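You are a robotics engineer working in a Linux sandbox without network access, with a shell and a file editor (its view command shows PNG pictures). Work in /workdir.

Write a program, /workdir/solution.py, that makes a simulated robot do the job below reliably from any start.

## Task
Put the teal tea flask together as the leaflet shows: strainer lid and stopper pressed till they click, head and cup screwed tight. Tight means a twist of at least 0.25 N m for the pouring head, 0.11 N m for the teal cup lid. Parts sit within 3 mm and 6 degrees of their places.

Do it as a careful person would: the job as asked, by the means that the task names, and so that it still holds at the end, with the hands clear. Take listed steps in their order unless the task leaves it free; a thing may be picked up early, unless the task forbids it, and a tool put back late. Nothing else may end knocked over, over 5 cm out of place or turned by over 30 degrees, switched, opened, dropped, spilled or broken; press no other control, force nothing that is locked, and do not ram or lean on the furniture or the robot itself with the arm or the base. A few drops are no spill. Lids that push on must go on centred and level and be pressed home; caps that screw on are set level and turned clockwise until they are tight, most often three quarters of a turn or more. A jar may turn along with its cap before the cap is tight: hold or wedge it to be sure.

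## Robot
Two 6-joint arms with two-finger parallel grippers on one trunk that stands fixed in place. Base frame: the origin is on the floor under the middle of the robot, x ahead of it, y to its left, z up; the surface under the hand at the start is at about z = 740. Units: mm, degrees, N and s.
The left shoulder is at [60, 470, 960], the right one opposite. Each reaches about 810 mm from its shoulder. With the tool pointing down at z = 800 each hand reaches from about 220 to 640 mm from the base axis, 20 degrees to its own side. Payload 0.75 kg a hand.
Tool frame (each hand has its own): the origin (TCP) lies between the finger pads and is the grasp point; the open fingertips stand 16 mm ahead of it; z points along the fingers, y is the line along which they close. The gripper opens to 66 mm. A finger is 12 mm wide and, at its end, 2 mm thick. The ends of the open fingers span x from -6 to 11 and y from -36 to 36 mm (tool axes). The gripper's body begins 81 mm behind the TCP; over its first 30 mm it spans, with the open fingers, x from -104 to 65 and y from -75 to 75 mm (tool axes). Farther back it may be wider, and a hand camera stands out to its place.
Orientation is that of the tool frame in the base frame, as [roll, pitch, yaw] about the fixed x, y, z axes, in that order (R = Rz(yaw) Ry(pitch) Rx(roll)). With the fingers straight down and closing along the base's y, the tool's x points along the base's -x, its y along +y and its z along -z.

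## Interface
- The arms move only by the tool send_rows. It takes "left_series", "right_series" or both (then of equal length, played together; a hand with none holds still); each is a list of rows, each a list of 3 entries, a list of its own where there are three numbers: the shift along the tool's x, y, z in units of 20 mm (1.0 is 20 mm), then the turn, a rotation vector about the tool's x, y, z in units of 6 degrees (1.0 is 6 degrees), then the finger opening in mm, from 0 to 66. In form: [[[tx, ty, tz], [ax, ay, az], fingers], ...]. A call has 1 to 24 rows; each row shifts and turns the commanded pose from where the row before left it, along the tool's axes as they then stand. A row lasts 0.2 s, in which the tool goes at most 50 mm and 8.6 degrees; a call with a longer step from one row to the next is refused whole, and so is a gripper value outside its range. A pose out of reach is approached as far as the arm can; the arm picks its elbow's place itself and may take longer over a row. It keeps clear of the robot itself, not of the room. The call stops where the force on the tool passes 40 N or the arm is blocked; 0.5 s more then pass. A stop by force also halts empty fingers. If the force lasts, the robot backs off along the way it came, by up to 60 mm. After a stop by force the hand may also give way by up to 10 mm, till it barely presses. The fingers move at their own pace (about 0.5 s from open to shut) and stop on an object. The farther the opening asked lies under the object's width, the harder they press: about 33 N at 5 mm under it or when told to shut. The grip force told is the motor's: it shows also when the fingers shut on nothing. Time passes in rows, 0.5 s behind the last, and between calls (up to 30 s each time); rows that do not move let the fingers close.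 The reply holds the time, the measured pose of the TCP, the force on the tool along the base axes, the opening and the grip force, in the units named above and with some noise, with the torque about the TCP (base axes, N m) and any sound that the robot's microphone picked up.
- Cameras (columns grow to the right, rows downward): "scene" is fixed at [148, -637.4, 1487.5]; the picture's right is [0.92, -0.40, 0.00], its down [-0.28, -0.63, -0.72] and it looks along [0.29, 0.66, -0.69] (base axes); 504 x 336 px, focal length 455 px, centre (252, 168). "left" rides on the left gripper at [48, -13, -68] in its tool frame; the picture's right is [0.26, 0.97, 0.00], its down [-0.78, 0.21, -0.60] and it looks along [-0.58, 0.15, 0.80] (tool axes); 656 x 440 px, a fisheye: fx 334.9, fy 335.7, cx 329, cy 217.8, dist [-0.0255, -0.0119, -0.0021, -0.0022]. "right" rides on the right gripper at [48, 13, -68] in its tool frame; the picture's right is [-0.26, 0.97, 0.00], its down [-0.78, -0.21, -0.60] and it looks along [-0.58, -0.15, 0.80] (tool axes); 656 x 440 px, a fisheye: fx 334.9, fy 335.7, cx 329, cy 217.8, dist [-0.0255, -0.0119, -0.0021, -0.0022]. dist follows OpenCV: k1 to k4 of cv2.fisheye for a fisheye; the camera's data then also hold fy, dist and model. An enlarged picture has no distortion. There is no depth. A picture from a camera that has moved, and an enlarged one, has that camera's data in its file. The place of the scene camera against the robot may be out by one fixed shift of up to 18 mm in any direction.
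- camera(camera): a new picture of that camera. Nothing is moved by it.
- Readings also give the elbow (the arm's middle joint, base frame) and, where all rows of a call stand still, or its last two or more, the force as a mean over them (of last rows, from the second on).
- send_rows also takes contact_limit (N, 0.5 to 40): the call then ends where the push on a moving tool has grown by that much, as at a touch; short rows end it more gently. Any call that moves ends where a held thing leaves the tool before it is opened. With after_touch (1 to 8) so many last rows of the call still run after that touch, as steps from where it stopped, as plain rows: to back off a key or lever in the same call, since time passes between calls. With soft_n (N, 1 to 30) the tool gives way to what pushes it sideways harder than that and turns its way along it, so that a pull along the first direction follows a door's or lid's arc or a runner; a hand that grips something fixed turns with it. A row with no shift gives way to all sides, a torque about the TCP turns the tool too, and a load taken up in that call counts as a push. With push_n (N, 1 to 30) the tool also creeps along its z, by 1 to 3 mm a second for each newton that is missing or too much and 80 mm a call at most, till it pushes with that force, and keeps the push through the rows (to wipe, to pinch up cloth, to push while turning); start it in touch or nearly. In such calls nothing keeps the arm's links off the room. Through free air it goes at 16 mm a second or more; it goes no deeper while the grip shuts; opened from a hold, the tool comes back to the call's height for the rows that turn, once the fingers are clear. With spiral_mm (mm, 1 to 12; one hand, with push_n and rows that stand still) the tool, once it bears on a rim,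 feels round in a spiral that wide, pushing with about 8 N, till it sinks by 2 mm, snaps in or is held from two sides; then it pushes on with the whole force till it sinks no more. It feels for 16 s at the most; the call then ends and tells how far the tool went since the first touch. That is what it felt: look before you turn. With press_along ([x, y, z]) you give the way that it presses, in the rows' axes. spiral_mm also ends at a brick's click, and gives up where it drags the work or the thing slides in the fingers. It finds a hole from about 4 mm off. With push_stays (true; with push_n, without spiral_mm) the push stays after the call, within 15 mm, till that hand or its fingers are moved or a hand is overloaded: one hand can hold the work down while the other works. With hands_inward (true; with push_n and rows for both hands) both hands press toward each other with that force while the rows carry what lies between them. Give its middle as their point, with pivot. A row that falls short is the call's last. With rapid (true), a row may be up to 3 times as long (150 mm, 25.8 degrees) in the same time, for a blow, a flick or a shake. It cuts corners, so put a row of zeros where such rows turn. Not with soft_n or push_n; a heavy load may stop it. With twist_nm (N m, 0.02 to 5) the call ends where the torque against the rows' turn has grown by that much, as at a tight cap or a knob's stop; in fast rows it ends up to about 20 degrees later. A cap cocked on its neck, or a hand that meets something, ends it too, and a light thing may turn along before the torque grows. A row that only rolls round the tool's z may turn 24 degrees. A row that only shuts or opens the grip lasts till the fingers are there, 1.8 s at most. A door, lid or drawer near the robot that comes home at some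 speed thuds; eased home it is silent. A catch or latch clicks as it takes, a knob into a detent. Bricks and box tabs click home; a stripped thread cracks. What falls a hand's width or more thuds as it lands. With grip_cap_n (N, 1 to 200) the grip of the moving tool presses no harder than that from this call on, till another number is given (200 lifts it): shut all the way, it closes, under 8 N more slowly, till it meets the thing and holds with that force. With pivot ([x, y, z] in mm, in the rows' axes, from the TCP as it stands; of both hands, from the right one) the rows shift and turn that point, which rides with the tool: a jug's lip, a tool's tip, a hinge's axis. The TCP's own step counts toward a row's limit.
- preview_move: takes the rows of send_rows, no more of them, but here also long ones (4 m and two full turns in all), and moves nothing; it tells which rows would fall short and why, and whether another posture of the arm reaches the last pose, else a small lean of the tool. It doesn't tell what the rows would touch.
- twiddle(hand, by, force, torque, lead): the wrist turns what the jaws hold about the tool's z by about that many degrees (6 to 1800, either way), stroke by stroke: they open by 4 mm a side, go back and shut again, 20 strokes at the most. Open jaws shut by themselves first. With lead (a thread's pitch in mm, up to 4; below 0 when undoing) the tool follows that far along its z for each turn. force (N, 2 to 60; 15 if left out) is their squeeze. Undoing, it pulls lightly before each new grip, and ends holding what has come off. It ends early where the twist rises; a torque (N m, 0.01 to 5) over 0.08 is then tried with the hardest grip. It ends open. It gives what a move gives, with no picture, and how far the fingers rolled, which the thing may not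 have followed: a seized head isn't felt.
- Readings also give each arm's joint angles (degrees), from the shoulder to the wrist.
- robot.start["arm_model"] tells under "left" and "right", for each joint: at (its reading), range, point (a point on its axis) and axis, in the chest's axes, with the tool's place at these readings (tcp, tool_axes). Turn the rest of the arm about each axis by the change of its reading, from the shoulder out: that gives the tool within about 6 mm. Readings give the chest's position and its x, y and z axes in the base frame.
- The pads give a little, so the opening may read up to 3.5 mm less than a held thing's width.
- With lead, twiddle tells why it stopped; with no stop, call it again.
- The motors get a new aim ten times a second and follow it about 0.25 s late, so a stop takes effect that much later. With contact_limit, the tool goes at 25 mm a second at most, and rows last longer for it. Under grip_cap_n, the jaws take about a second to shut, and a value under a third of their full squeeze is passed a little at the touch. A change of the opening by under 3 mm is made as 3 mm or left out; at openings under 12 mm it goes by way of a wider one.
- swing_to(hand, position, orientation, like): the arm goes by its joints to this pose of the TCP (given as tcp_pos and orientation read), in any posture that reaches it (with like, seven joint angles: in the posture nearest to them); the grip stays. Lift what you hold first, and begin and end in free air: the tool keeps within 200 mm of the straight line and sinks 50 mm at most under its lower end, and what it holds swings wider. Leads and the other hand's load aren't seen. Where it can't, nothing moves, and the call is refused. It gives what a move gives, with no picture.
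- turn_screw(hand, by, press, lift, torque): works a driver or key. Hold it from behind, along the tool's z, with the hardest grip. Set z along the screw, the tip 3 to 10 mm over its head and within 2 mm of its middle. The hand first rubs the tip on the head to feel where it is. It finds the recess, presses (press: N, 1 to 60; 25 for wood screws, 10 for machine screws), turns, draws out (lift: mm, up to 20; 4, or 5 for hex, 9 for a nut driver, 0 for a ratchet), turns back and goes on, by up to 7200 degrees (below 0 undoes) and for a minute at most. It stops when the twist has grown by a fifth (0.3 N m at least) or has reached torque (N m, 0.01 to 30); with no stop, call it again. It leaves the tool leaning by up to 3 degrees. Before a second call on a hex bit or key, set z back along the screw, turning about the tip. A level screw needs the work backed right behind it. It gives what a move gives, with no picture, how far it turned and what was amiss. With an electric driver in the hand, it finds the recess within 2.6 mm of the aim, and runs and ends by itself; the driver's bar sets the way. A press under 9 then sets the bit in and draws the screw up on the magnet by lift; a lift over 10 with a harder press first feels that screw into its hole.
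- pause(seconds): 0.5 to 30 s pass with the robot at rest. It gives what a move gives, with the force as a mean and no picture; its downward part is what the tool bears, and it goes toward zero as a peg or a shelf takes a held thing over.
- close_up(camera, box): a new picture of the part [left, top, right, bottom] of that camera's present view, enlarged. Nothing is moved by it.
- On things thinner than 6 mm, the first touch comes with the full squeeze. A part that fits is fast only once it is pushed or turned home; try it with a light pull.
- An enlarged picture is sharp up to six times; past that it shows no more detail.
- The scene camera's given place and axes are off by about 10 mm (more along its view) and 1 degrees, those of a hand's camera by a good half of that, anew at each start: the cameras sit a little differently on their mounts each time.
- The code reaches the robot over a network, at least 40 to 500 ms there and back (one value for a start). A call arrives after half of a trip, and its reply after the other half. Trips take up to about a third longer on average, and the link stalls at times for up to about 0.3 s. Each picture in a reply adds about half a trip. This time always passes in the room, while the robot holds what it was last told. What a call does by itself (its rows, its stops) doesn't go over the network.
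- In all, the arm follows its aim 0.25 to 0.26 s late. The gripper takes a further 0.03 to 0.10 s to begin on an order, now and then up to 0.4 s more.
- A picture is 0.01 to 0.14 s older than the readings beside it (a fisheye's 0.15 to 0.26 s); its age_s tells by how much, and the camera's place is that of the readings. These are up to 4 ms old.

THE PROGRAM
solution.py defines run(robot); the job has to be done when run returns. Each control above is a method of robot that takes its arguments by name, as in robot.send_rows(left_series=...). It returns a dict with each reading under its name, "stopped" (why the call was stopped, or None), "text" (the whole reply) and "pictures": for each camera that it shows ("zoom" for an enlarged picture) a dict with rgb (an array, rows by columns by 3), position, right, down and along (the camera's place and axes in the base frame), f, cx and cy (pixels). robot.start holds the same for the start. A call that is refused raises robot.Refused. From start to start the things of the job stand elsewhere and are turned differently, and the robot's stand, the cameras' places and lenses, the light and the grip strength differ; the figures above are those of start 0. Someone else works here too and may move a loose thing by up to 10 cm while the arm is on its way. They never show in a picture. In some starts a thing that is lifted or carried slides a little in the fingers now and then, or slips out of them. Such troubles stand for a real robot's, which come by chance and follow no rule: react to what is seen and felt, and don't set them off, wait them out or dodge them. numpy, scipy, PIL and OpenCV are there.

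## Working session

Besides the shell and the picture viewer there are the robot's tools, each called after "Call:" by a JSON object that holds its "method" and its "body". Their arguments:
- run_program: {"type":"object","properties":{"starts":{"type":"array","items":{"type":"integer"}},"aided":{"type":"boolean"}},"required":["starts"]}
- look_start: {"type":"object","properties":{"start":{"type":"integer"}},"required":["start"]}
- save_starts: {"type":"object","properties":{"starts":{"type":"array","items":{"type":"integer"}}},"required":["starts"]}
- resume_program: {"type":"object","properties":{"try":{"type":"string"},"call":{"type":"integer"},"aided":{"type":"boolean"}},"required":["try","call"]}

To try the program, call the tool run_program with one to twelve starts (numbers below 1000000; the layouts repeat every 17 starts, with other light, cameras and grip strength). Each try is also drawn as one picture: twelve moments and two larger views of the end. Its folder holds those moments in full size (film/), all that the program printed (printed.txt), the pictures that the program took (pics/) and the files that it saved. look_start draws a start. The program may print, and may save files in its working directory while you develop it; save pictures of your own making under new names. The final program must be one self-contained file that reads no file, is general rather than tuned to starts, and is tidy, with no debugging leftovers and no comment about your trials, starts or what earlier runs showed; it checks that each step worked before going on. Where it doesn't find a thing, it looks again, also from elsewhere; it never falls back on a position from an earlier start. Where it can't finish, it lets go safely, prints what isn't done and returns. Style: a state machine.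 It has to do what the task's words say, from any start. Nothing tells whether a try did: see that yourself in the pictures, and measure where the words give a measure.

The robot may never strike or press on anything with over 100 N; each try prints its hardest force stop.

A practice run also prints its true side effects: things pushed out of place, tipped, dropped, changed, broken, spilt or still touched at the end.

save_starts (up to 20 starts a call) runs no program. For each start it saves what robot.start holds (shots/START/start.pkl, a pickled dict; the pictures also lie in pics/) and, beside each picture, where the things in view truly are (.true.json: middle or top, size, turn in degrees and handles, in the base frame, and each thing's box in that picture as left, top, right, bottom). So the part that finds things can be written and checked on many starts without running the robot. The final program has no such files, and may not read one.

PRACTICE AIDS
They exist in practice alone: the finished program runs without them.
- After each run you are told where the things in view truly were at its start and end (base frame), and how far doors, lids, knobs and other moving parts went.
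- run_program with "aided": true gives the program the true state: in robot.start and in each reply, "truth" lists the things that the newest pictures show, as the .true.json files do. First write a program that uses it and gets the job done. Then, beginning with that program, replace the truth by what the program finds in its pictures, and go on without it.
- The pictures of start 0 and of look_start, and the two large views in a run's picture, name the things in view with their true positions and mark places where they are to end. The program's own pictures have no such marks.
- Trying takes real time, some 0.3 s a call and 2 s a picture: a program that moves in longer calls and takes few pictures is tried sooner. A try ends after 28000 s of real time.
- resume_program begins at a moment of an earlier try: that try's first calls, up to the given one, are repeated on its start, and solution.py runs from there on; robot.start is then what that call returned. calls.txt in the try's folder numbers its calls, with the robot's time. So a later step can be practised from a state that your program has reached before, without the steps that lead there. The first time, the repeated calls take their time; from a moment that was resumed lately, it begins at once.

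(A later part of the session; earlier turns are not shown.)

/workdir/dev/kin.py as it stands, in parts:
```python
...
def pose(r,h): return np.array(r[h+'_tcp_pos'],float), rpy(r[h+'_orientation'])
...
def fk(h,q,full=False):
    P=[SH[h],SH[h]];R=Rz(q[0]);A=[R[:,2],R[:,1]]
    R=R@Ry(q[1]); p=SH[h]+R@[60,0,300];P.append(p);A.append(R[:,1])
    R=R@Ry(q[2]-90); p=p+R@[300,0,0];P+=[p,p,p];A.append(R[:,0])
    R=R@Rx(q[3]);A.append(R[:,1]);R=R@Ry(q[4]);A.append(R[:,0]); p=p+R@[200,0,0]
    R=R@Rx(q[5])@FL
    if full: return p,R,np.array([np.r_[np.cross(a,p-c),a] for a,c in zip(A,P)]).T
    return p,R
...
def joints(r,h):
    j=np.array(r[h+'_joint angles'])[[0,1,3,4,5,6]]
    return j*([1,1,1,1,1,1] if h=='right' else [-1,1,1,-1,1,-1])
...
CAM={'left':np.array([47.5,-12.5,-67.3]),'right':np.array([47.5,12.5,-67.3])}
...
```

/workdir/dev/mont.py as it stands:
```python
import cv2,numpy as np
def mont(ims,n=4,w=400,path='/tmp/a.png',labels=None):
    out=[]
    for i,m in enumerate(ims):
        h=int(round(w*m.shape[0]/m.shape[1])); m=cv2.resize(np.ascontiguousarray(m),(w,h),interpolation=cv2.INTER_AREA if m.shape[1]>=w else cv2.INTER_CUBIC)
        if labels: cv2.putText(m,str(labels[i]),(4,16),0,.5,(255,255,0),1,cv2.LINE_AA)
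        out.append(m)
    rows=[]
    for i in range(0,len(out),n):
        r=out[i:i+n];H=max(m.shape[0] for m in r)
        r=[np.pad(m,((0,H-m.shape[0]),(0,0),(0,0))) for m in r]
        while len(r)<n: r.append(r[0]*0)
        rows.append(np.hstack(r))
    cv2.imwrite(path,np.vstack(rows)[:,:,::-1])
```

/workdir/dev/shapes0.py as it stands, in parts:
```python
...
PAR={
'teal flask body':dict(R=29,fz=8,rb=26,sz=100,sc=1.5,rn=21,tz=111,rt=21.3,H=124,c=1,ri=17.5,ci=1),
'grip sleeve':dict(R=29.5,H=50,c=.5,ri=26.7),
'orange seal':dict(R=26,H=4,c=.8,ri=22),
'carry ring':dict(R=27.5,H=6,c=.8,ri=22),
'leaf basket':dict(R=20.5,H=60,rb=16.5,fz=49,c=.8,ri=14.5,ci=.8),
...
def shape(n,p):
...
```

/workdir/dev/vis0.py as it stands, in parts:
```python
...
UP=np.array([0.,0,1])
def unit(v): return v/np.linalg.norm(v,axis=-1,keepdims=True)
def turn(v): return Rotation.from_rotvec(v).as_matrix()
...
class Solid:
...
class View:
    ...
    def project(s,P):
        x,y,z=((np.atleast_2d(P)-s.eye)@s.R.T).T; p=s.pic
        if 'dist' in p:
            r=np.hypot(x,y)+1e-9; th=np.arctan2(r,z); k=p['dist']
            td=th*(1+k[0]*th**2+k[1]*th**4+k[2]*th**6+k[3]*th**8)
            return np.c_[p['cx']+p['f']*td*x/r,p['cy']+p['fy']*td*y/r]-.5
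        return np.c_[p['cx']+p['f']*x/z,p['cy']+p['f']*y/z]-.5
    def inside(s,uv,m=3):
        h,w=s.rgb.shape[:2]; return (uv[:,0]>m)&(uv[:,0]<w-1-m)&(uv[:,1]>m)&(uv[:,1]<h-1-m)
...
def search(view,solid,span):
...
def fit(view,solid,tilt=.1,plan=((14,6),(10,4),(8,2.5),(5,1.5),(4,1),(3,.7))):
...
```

View /tmp/a.png

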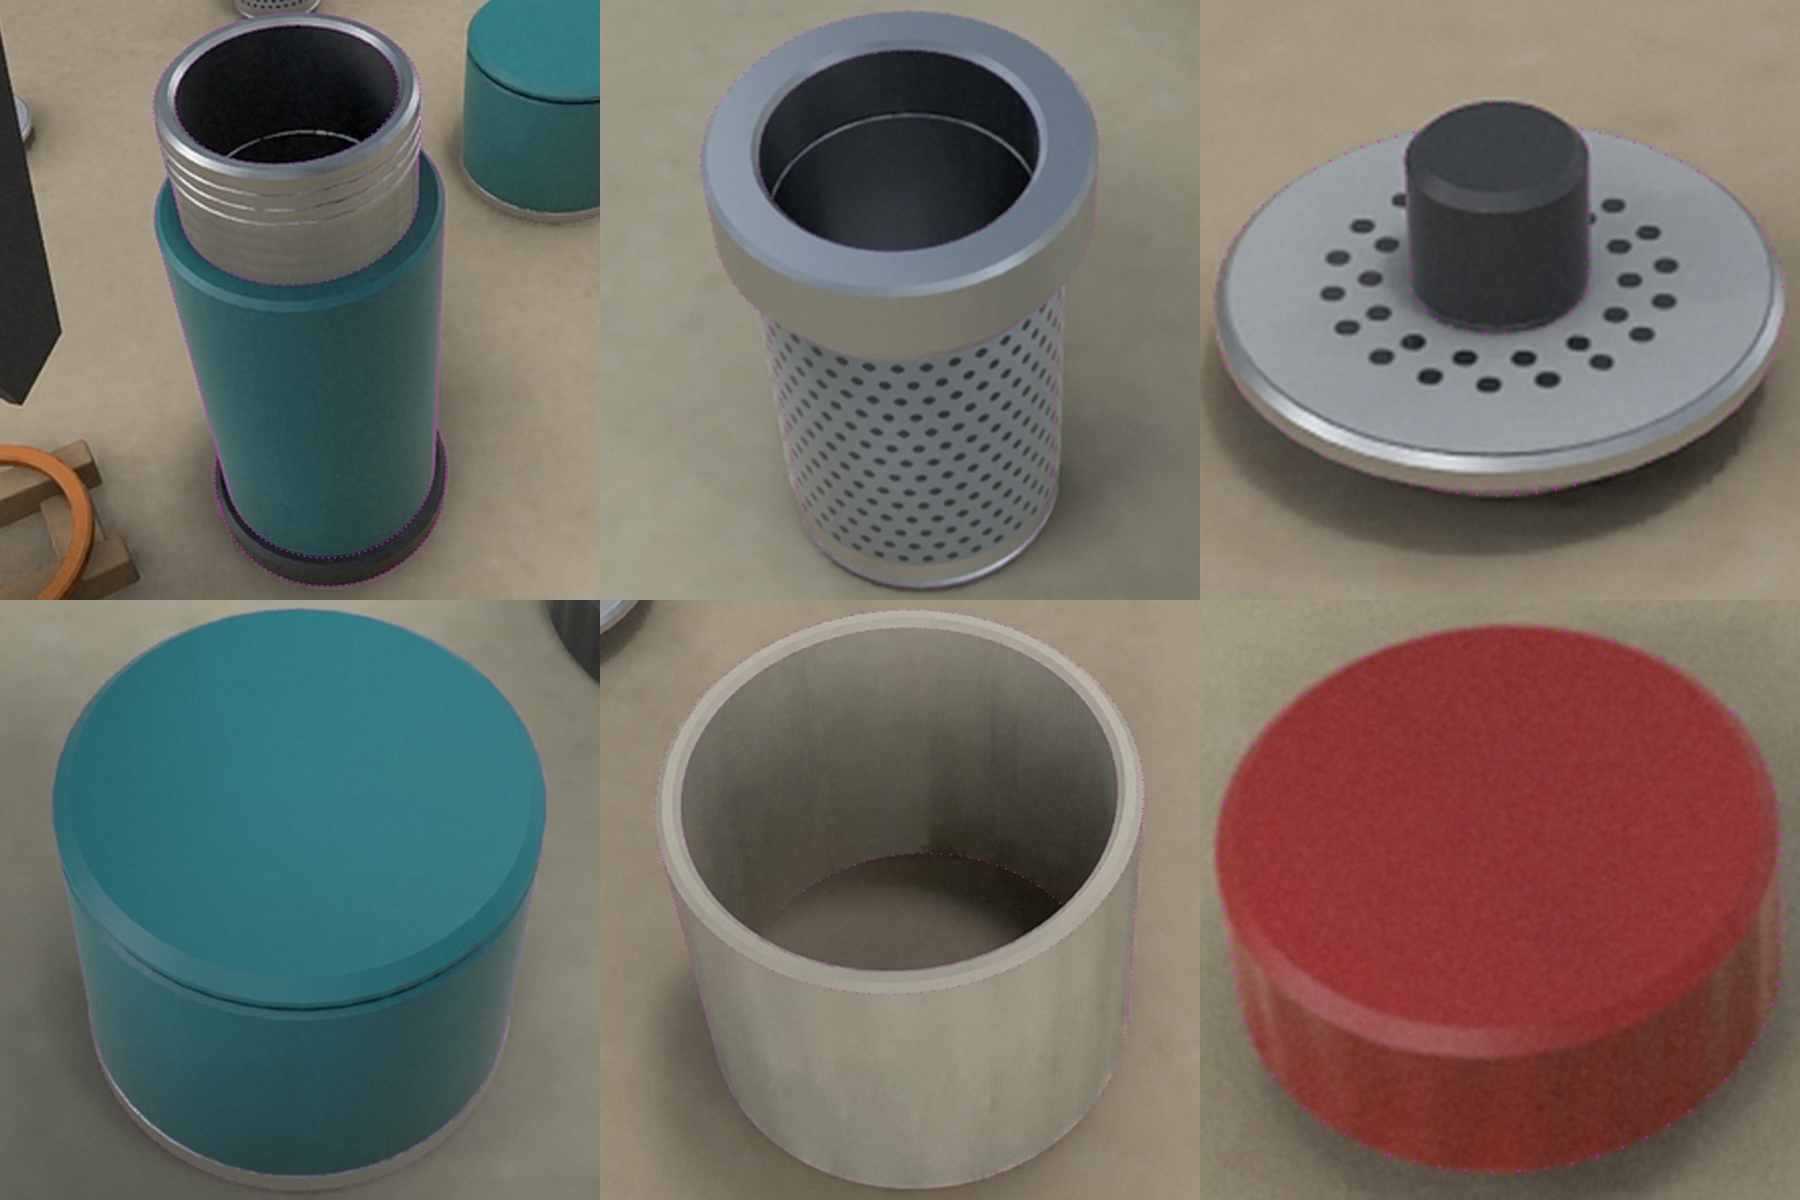

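```bash
cd /workdir
cat > /tmp/f.py <<'EOF'
import pickle,sys,time,json
sys.path.insert(0,'dev')
from mont import *
from shapes0 import *
from kin import *
np.set_printoptions(suppress=True,precision=2,linewidth=200)
par=pickle.load(open('dev/par.pkl','rb'))
SC={'teal flask body':124/124.8,'pouring head':48.4/48.93}
SH_={n:shape(n,{k:v*SC.get(n,1) for k,v in par[n].items()}) for n in par}
out=[]
for st in (0,2,7,13):
    T={t['name']:t for c in('scene','left','right') for t in json.load(open(f'shots/{st}/pics/000_{c}.true.json'))['things']}
    foot={n:np.array(T[n]['centre'][:2]+[T[n]['foot_top_z'][0]]) for n in PAR}
    log=[e for e in pickle.load(open(f'runs/007_start{st}/log.pkl','rb')) if e[0]=='zoom' and e[2][0]!='f']
    for e,w in zip(log[::2],log[1::2]):
        n=e[2];v=View(e[3]); s0=Solid(SH_[n],foot[n]); s=fit(v,search(v,s0,200))
        if s.score<.7: continue
        M=turn(np.cross(UP,s.axis)); vw=View(w[3]); A=[foot[n]];B=[s.foot];N=[s.axis]*2
        for m in PAR:
            if m==n: continue
            c=Solid(SH_[m],s.foot+M@(foot[m]-foot[n]),s.axis)
            if (c.foot-vw.eye)@vw.R[2]<50 or not vw.inside(vw.project(c.middle),25)[0]: continue
            try: c=fit(vw,search(vw,c,20),tilt=.01,plan=((5,2),(4,1),(3,.7)))
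            except Exception as ex: continue
            if c.score>.75: A.append(foot[m]);B.append(c.foot)
        if len(A)<2: continue
        A=np.array(A);B=np.array(B)
        Rm=Rotation.align_vectors(np.vstack([B[1:]-B[0],s.axis*400]),np.vstack([A[1:]-A[0],UP*400]))[0].as_matrix()
        res=np.abs((A-A[0])@Rm.T-(B-B[0])).max()
        h=e[1];p,R=pose(e[4],h); q=joints(e[4],h); R=fk(h,q)[1]
        eye=Rm.T@(v.eye-B[0])+A[0]; Rc=Rm.T@v.R.T
        out.append((st,h,q,p,R,eye,Rc,v.eye,v.R.T,res))
        print(st,h,q.round(0),'rot(tool)',R.T@np.degrees(Rotation.from_matrix(Rm.T).as_rotvec()),'cam(tool)',R.T@(eye-p),len(A),'%.1f'%res)
pickle.dump(out,open('dev/campose.pkl','wb'))
EOF
python3 /tmp/f.py
```

```text
0 left [-62.  22.  92.  -0.  66. -27.] rot(tool) [-2.69 -2.95  5.09] cam(tool) [ 55.16 -19.32 -66.  ] 6 11.1
0 left [-22.  22.  92.   0.  66.  85.] rot(tool) [-0.82  3.34  5.61] cam(tool) [ 49.33  -7.25 -74.89] 7 21.5
0 left [-55.   6. 116.  -0.  59. -14.] rot(tool) [-3.33 -0.9   4.55] cam(tool) [ 47.23 -21.14 -68.94] 6 68.8
0 left [-49.  28.  84.   1.  52.  -4.] rot(tool) [-1.17 -2.02  9.82] cam(tool) [ 58.38  -2.43 -70.05] 2 8.1
0 left [-36.  27.  84.  -0.  70.  26.] rot(tool) [-3.47 -0.01  3.7 ] cam(tool) [ 55.48 -20.6  -75.63] 4 8.1
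0 left [-44.   6. 117.   2.  42.  -7.] rot(tool) [-2.15 -2.07  6.31] cam(tool) [ 56.2  -18.29 -69.98] 3 1.8
0 left [-64.  23.  94.   3.  41.  -6.] rot(tool) [-4.08 -1.04  2.41] cam(tool) [ 44.45 -44.49 -64.36] 3 6.9
0 left [-63.  56.  37.  -0.  90. -41.] rot(tool) [-2.74 -3.88  2.71] cam(tool) [ 56.36 -26.12 -63.61] 4 15.3
0 right [64. 39. 63.  0. 78.  2.] rot(tool) [-2.55  1.91  2.3 ] cam(tool) [ 40.43   3.06 -63.37] 5 23.7
0 right [ 68.   4. 123.  -6.  26.  11.] rot(tool) [-0.72  3.22  4.82] cam(tool) [ 34.67   2.71 -65.24] 5 25.7
0 right [ 42.  56.  36.  -0.  91. -24.] rot(tool) [-2.62  0.32  2.13] cam(tool) [ 42.82   6.73 -63.42] 2 0.8
0 right [ 48.  15. 107.  -3.  37.   7.] rot(tool) [0.34 2.15 5.05] cam(tool) [ 38.25  14.06 -63.45] 5 20.0
0 right [ 60.  11. 114.  -7.  29.  13.] rot(tool) [-1.62  1.82  2.25] cam(tool) [ 43.77 -11.57 -63.18] 5 51.2
0 right [51. 33. 74. -0. 74. 83.] rot(tool) [0.89 3.63 2.63] cam(tool) [ 26.46  11.14 -63.74] 3 14.1
0 right [ 19.  15. 103.  -0.  62. -56.] rot(tool) [-2.57 -2.06  2.15] cam(tool) [ 47.08   8.47 -59.82] 5 92.9
0 right [59. 42. 58.  0. 81. 77.] rot(tool) [1.11 2.4  1.41] cam(tool) [ 32.07   9.04 -62.35] 3 11.6
2 left [-62.   8. 113.  -0.  59. -65.] rot(tool) [-1.23  0.29  6.37] cam(tool) [ 42.   -10.63 -65.  ] 5 38.5
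2 left [-26.   9. 112.  -0.  60. -33.] rot(tool) [-2.14  0.15  6.73] cam(tool) [ 40.61   1.9  -62.21] 2 14.0
2 left [-56.  22.  93.  -0.  66.  35.] rot(tool) [-0.59  2.34  6.21] cam(tool) [ 51.    -7.52 -64.51] 3 13.6
2 left [-25.  27.  83.  -0.  70.  52.] rot(tool) [-0.55  2.4   6.99] cam(tool) [ 56.63  -8.07 -67.52] 6 57.0
2 left [-53.  42.  57.  -0.  81.   6.] rot(tool) [-1.81  1.52  6.68] cam(tool) [ 48.48  -6.29 -62.15] 3 9.3
2 left [-59.   3. 124.   7.  28. -13.] rot(tool) [0.86 0.67 9.61] cam(tool) [ 50.08   4.99 -59.74] 4 16.8
2 left [-72.  23.  94.   3.  41.  -8.] rot(tool) [-1.31  1.62  6.62] cam(tool) [ 46.79 -14.02 -65.79] 4 13.2
2 left [-62.  31.  82.   4.  38.  -8.] rot(tool) [-0.83  0.99  7.29] cam(tool) [ 50.51 -11.44 -62.15] 2 1.8
2 right [ 56.   9. 119. -11.  19.  16.] rot(tool) [-1.86 -2.37  4.89] cam(tool) [ 57.55   4.44 -58.68] 5 50.4
2 right [ 60.  24.  89.   0.  68. -22.] rot(tool) [ 0.08 -2.11  6.16] cam(tool) [ 52.51  11.12 -55.63] 4 55.3
2 right [58. 42. 61. -2. 60.  5.] rot(tool) [ 0.52 -1.78  6.45] cam(tool) [ 51.39  17.1  -57.57] 4 2.5
2 right [55. 39. 64.  0. 78. 37.] rot(tool) [-0.42 -1.77  5.32] cam(tool) [ 52.75  11.77 -56.48] 2 2.7
2 right [ 55.  10. 111.   0.  60.  69.] rot(tool) [-1.11 -1.47  6.46] cam(tool) [ 55.83  14.14 -58.59] 2 9.9
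7 left [-42.  53.  40.  -0.  89. -68.] rot(tool) [-1.01 -3.43  1.55] cam(tool) [ 59.34 -20.29 -72.29] 6 12.5
7 left [-34.  22.  92.   0.  67.  64.] rot(tool) [-2.12  1.9   2.95] cam(tool) [ 47.34 -13.87 -76.28] 5 24.8
7 left [-47.  25.  87.  -0.  68. -86.] rot(tool) [ 0.37 -2.54 -3.48] cam(tool) [ 45.1  -20.85 -75.32] 2 5.9
7 left [-47.  29.  80.  -0.  71.  42.] rot(tool) [-2.18  1.18  2.18] cam(tool) [ 46.28 -16.6  -78.03] 7 19.8
7 left [-49.  48.  46.  -0.  86. -20.] rot(tool) [-1.97 -2.92  2.43] cam(tool) [ 61.67 -18.7  -76.95] 5 10.3
7 left [-50.  14. 106.   3.  42.  -7.] rot(tool) [-1.58 -1.41  3.58] cam(tool) [ 52.58 -20.08 -76.2 ] 6 7.2
7 left [-63.  15. 103.  -0.  62. -67.] rot(tool) [-0.45 -1.55  1.08] cam(tool) [ 48.73 -24.04 -76.41] 4 19.3
7 left [-57.  18. 100.   2.  45.  -6.] rot(tool) [-1.57 -1.1   3.45] cam(tool) [ 50.25 -19.74 -77.52] 5 15.1
7 right [ 33.   5. 120.  -3.  33.   7.] rot(tool) [0.44 0.92 2.83] cam(tool) [ 50.3   18.06 -67.55] 3 15.4
7 right [54. 48. 49. -1. 66.  4.] rot(tool) [-0.51  0.83  1.57] cam(tool) [ 50.28  13.11 -69.68] 6 6.3
7 right [ 64.  11. 113.  -6.  32.  12.] rot(tool) [-0.2   1.    2.09] cam(tool) [ 47.19  14.   -66.59] 4 9.8
7 right [66. 30. 83. -3. 46.  7.] rot(tool) [-2.49  0.82 -1.14] cam(tool) [ 41.99  -0.65 -66.66] 5 18.7
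7 right [ 49.  40.  62.  -0.  79. -55.] rot(tool) [-0.06 -0.12  1.24] cam(tool) [ 52.58  12.63 -67.72] 3 4.9
7 right [ 61.   6. 120.  -4.  34.  10.] rot(tool) [-0.04  0.7   2.25] cam(tool) [ 51.54  15.61 -68.94] 6 52.5
7 right [51. 20. 97. -2. 47.  6.] rot(tool) [-0.66  0.75  1.85] cam(tool) [ 51.87  12.1  -69.41] 3 3.0
7 right [ 71.  17. 103.  -3.  40.   7.] rot(tool) [-0.    0.9   2.73] cam(tool) [ 46.88  17.19 -68.  ] 3 3.9
7 right [54. 36. 69.  0. 76. 44.] rot(tool) [-0.7   0.67  0.88] cam(tool) [ 54.99  10.47 -67.93] 3 11.0
7 right [ 63.  15. 103.   0.  62. -36.] rot(tool) [-1.48 -0.99 -0.66] cam(tool) [ 56.97   3.12 -66.37] 3 28.8
13 left [-50.  57.  34.  -0.  92. -12.] rot(tool) [-0.3  -0.21 -6.67] cam(tool) [ 28.53 -34.05 -61.49] 2 14.2
13 left [-56.   1. 130.  15.  18. -21.] rot(tool) [ 0.74 -0.83 -3.47] cam(tool) [ 30.03 -31.07 -60.03] 3 0.5
13 left [-41.  29.  80.   0.  71. -68.] rot(tool) [ 0.86 -0.99 -3.85] cam(tool) [ 36.28 -26.88 -59.92] 2 1.1
13 left [-39.  10. 111.   0.  60.  48.] rot(tool) [-0.53 -0.72 -2.89] cam(tool) [ 32.26 -22.03 -56.71] 5 48.3
13 left [-63.  34.  78.   4.  40.  -7.] rot(tool) [ 0.67 -0.7  -2.97] cam(tool) [ 29.8  -26.08 -62.06] 3 8.2
13 left [-68.  10. 116.   9.  27. -15.] rot(tool) [ 1.   -0.89 -2.79] cam(tool) [ 30.99 -26.24 -62.33] 4 6.3
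13 left [-54.  38.  67.   1.  60.  -4.] rot(tool) [ 2.18 -0.59  1.81] cam(tool) [ 36.07  -1.87 -64.37] 3 33.1
13 right [50. 25. 89. -1. 49.  4.] rot(tool) [-1.65  1.16 -4.6 ] cam(tool) [ 51.01   1.02 -73.57] 5 15.0
13 right [62. 40. 64. -2. 54.  5.] rot(tool) [-1.14  0.8  -4.26] cam(tool) [ 53.03   3.22 -74.35] 3 1.2
13 right [33. 23. 91.  0. 67. 38.] rot(tool) [-0.96  1.64 -5.87] cam(tool) [ 48.99   0.75 -73.87] 2 6.1
13 right [ 41.  11. 110.   0.  60.  -0.] rot(tool) [-1.6   1.49 -4.59] cam(tool) [ 50.4    4.23 -75.67] 4 23.2
13 right [ 31.  34.  72.   0.  75. -43.] rot(tool) [-1.42 -0.95 -4.29] cam(tool) [ 55.86   8.45 -70.54] 4 8.8
```

```bash
cd /workdir; cat > /tmp/f.py <<'EOF'
import pickle,sys,time,json
sys.path.insert(0,'dev')
from shapes0 import *
from kin import *
from scipy.optimize import least_squares
np.set_printoptions(suppress=True,precision=2,linewidth=200)
par=pickle.load(open('dev/par.pkl','rb'))
SC={'teal flask body':124/124.8,'pouring head':48.4/48.93}
SH_={n:shape(n,{k:v*SC.get(n,1) for k,v in par[n].items()}) for n in par}
out=[o for o in pickle.load(open('dev/fits.pkl','rb')) if o[6]]
D={}
for n,pic,f,a,sc,st,h,r,f0 in out:
    v=View(pic); s=fit(v,Solid(SH_[n],f,a))
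    if s.score<.78: continue
    p,R=pose(r,h); q=joints(r,h); pq,R=fk(h,q)
    D.setdefault((st,h),[]).append((q,p-pq,v.R@(s.middle-v.eye),v.R@s.axis,f0+UP*s.shape.height/2,n))
pickle.dump(D,open('/tmp/D.pkl','wb'))
def camR(h):
    s=1 if h=='left' else -1
    al=unit(np.array([-.577,.153*s,.8022]));ri=np.array([.2565*s,.9665,0]);ri=unit(ri-al*(ri@al));return np.c_[ri,np.cross(al,ri),al]
for mode in ('joint','joint+g','tool'):
  print(mode)
  for (st,h),d in D.items():
    def res(x,pr=True):
        o=[]
        for q,dp,c,a,P,n in d:
            qq=q+x[:6]
            if mode=='joint+g':
                J=fk(h,q,True)[2]; qq=qq-J[2]/500*np.r_[0,x[12],x[13],x[14],x[14],0]
            p,R=fk(h,qq); p=p+dp
            if mode=='tool': p=fk(h,q)[0]+dp+x[12:15]
            Rc=R@turn(np.radians(x[9:12]))@camR(h)
            o+=list((p+R@(CAM[h]+x[6:9])+Rc@c-P)/.6)+list(np.degrees((Rc@a)[:2])/.3)
        return np.r_[o,x/([3]*6+[6]*3+[.6]*3+[3]*3)] if pr else np.array(o).reshape(-1,5)*[.6,.6,.6,.3,.3]
    f=least_squares(res,np.zeros(15),loss='soft_l1')
    print(st,h,len(d),f.x,'rms',np.sqrt((res(f.x,0)**2).mean(0)))
EOF
python3 /tmp/f.py
```

```text
joint
0 left 8 [-1.19  0.05  0.31  3.19 -1.64  2.79  5.82 -6.85 -4.59 -0.44 -0.16  0.11  0.    0.    0.  ] rms [1.34 1.77 2.53 0.33 0.5 ]
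0 right 8 [-1.71  0.75 -0.08  2.72  0.78  0.08 -9.42  0.11 -0.33  0.36  0.39 -0.01  0.    0.    0.  ] rms [0.9  0.84 1.4  0.23 0.29]
2 left 9 [-0.61  0.39 -0.53  2.67  0.83  4.78  0.16 -1.92  3.61  0.56  0.69  0.12  0.    0.    0.  ] rms [1.97 4.34 1.97 0.36 0.27]
2 right 7 [ 0.49  0.09  0.38 -0.6  -1.68  6.56  6.24 -8.03  5.88 -0.07 -0.46  0.16  0.    0.    0.  ] rms [2.82 4.28 0.79 0.31 0.2 ]
7 left 8 [-1.46 -0.49  0.56  2.92 -1.01  0.62  3.07 -2.28 -8.05 -0.24  0.02  0.04  0.    0.    0.  ] rms [0.56 4.36 0.84 0.38 0.28]
7 right 11 [-0.12 -0.31 -0.09  0.83  0.24  0.95  4.89 -2.61  1.5   0.    0.77  0.07  0.    0.    0.  ] rms [0.82 4.49 0.75 0.22 0.37]
13 left 6 [ -0.93  -0.29   0.11   1.1   -0.71  -4.52 -13.73  -7.28   8.26   0.49   0.17  -0.05   0.     0.     0.  ] rms [0.17 1.   0.95 0.34 0.28]
13 right 6 [-0.71  0.04  0.04  1.28  0.63 -5.37  2.   -0.5  -5.85 -0.31  0.07 -0.1   0.    0.    0.  ] rms [0.52 0.53 0.67 0.13 0.18]
joint+g
0 left 8 [-1.22 -0.7   0.51  3.23 -1.49  2.78  5.58 -6.75 -2.44 -0.4  -0.1   0.11  0.47 -0.29  1.25] rms [1.33 1.77 2.44 0.35 0.49]
0 right 8 [-1.67  1.32 -1.27  2.67  0.91  0.19 -9.32  0.17  1.12  0.33  0.22 -0.   -0.73  1.97 -0.21] rms [0.81 0.85 0.64 0.12 0.37]
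2 left 9 [-0.61  1.09 -1.15  2.67  0.94  4.84  0.59 -1.53  2.72  0.63  0.58  0.11 -0.49  0.77 -0.75] rms [1.94 4.35 1.96 0.35 0.25]
2 right 7 [ 0.47 -0.45  1.18 -0.6  -1.73  6.65  6.09 -7.31  6.04 -0.05 -0.43  0.16  0.48 -1.19  0.62] rms [2.69 4.23 0.72 0.33 0.19]
7 left 8 [-1.46 -0.42  0.98  2.93 -1.08  0.48  2.98 -2.42 -8.89 -0.23  0.03  0.03  0.02 -0.72 -0.03] rms [0.61 4.36 0.73 0.37 0.28]
7 right 11 [-0.11 -0.68  0.57  0.83  0.36  0.94  5.11 -2.7   2.49 -0.    0.72  0.07  0.32 -1.28  1.54] rms [0.81 4.43 0.74 0.22 0.35]
13 left 6 [ -0.85   0.17  -0.03   1.    -0.78  -4.49 -13.66  -7.67   6.33   0.43   0.23  -0.05  -0.21   0.14  -1.72] rms [0.34 0.95 0.7  0.31 0.26]
13 right 6 [-0.71  0.77  0.04  1.25  0.81 -5.39  2.5  -0.38 -6.3  -0.31 -0.08 -0.1  -0.51 -0.48  1.41] rms [0.45 0.48 0.57 0.11 0.14]
tool
0 left 8 [-2.84 -0.51 -0.51  3.56 -0.5   2.73  7.97 -3.85 -4.79 -0.16  0.1   0.1   2.74 -4.03 -0.65] rms [1.21 1.98 2.66 0.31 0.46]
0 right 8 [-1.97 -0.4  -0.4   2.67  2.82  0.45 -7.39  1.66  1.6   0.32 -0.07 -0.    4.86 -5.74 -4.43] rms [1.79 1.22 1.23 0.29 0.4 ]
2 left 9 [-2.62  0.29  0.29  2.44  0.25  3.97  0.71 -1.26  3.66  0.27  0.62  0.11  3.91  2.78 -0.38] rms [1.85 4.94 1.75 0.33 0.22]
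2 right 7 [ 0.15 -0.29 -0.29 -0.98 -0.82  6.72  3.73 -6.33  7.25 -0.27 -0.2   0.16 -1.86  2.75 -0.52] rms [2.05 4.15 0.96 0.29 0.2 ]
7 left 8 [ -2.84  -0.64  -0.64   2.87   0.18   0.33   4.09  -1.65 -10.91  -0.31   0.08   0.02  -0.85  -2.98  -1.01] rms [0.97 4.83 1.24 0.4  0.3 ]
7 right 11 [ 0.25  0.04  0.04  1.02 -0.22  1.33  4.67 -1.83  2.35  0.27  0.75  0.07 -1.21  0.7   3.76] rms [0.89 4.25 0.84 0.21 0.32]
13 left 6 [ -1.38  -0.32  -0.32   1.07  -0.73  -4.59 -14.93  -8.41   6.43   0.33   0.57  -0.05  -2.4   -2.81   0.76] rms [1.1  0.81 1.26 0.42 0.35]
13 right 6 [-2.01  0.11  0.11  1.46  0.65 -5.72  2.42  1.47 -4.56 -0.2  -0.03 -0.12 -0.04 -2.5   0.46] rms [0.67 0.22 0.6  0.13 0.14]
```

```bash
cd /workdir; sed -i "s/if s.score<.78: continue/if s.score<.78 or n=='carry ring': continue/; s/for mode in ('joint','joint+g','tool')/for mode in ('joint','joint+g')/" /tmp/f.py; python3 /tmp/f.py | cut -c1-170
```

```text
joint
0 left 8 [-1.19  0.05  0.31  3.19 -1.64  2.79  5.82 -6.85 -4.59 -0.44 -0.16  0.11  0.    0.    0.  ] rms [1.34 1.77 2.53 0.33 0.5 ]
0 right 8 [-1.71  0.75 -0.08  2.72  0.78  0.08 -9.42  0.11 -0.33  0.36  0.39 -0.01  0.    0.    0.  ] rms [0.9  0.84 1.4  0.23 0.29]
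2 left 8 [-0.56  0.4  -0.55  2.58  0.86  4.99  0.49 -1.77  3.53  0.59  0.65  0.12  0.    0.    0.  ] rms [0.93 1.78 2.   0.36 0.28]
2 right 6 [ 0.51  0.1   0.44 -0.59 -1.77  6.56  6.45 -8.21  5.42 -0.08 -0.51  0.16  0.    0.    0.  ] rms [1.06 0.53 0.8  0.31 0.11]
7 left 7 [-1.45 -0.21  0.16  2.96 -0.83 -0.08  3.66 -4.43 -8.36 -0.25 -0.04  0.02  0.    0.    0.  ] rms [0.47 1.1  1.   0.38 0.3 ]
7 right 10 [-0.17 -0.21 -0.17  0.9   0.27  1.19  5.04 -1.59  1.25  0.12  0.71  0.07  0.    0.    0.  ] rms [0.75 1.39 0.71 0.23 0.35]
13 left 6 [ -0.93  -0.29   0.11   1.1   -0.71  -4.52 -13.73  -7.28   8.26   0.49   0.17  -0.05   0.     0.     0.  ] rms [0.17 1.   0.95 0.34 0.28]
13 right 6 [-0.71  0.04  0.04  1.28  0.63 -5.37  2.   -0.5  -5.85 -0.31  0.07 -0.1   0.    0.    0.  ] rms [0.52 0.53 0.67 0.13 0.18]
joint+g
0 left 8 [-1.22 -0.7   0.51  3.23 -1.49  2.78  5.58 -6.75 -2.44 -0.4  -0.1   0.11  0.47 -0.29  1.25] rms [1.33 1.77 2.44 0.35 0.49]
0 right 8 [-1.67  1.32 -1.27  2.67  0.91  0.19 -9.32  0.17  1.12  0.33  0.22 -0.   -0.73  1.97 -0.21] rms [0.81 0.85 0.64 0.12 0.37]
2 left 8 [-0.55  0.94 -0.87  2.57  0.94  5.05  0.83 -1.5   2.62  0.65  0.57  0.12 -0.34  0.27 -0.4 ] rms [0.93 1.8  2.01 0.36 0.26]
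2 right 6 [ 0.48  0.23  0.86 -0.58 -1.81  6.59  6.7  -8.    4.14 -0.1  -0.52  0.16  0.09 -0.87 -0.03] rms [1.   0.59 0.66 0.34 0.13]
7 left 7 [-1.45 -0.3   0.41  2.97 -0.83 -0.12  3.62 -4.43 -8.39 -0.25 -0.04  0.02  0.09 -0.45  0.33] rms [0.49 1.13 0.96 0.37 0.3 ]
7 right 10 [-0.16 -0.59  0.28  0.89  0.34  1.18  5.09 -1.71  2.33  0.1   0.7   0.07  0.26 -0.8   1.22] rms [0.75 1.39 0.7  0.24 0.34]
13 left 6 [ -0.85   0.17  -0.03   1.    -0.78  -4.49 -13.66  -7.67   6.33   0.43   0.23  -0.05  -0.21   0.14  -1.72] rms [0.34 0.95 0.7  0.31 0.26]
13 right 6 [-0.71  0.77  0.04  1.25  0.81 -5.39  2.5  -0.38 -6.3  -0.31 -0.08 -0.1  -0.51 -0.48  1.41] rms [0.45 0.48 0.57 0.11 0.14]
```

```bash
cd /workdir
cat > /tmp/l.py <<'EOF'
import pickle,sys
sys.path.insert(0,'dev')
from mont import *
ims=[];lb=[]
for st,h in ((2,'left'),(0,'right'),(13,'left')):
    for e in pickle.load(open(f'runs/007_start{st}/log.pkl','rb')):
        if e[0]=='zoom' and e[2] in('f66','f30') and e[1]==h: ims.append((255*(e[3]['rgb']/255.)**.55).astype(np.uint8));lb.append(f'{st} {h} {e[2]}');print(e[3]['f'],e[3]['cx'],e[3]['cy'],e[4][h+'_gripper_width'])
mont(ims,3,600,labels=lb)
EOF
python3 /tmp/l.py
```

```text
547.7 325.5 344.6 30.0
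547.7 325.5 344.6 66.0
547.7 325.5 344.6 29.9
547.7 325.5 344.6 66.0
547.7 325.5 344.6 30.0
547.7 325.5 344.6 66.0
```

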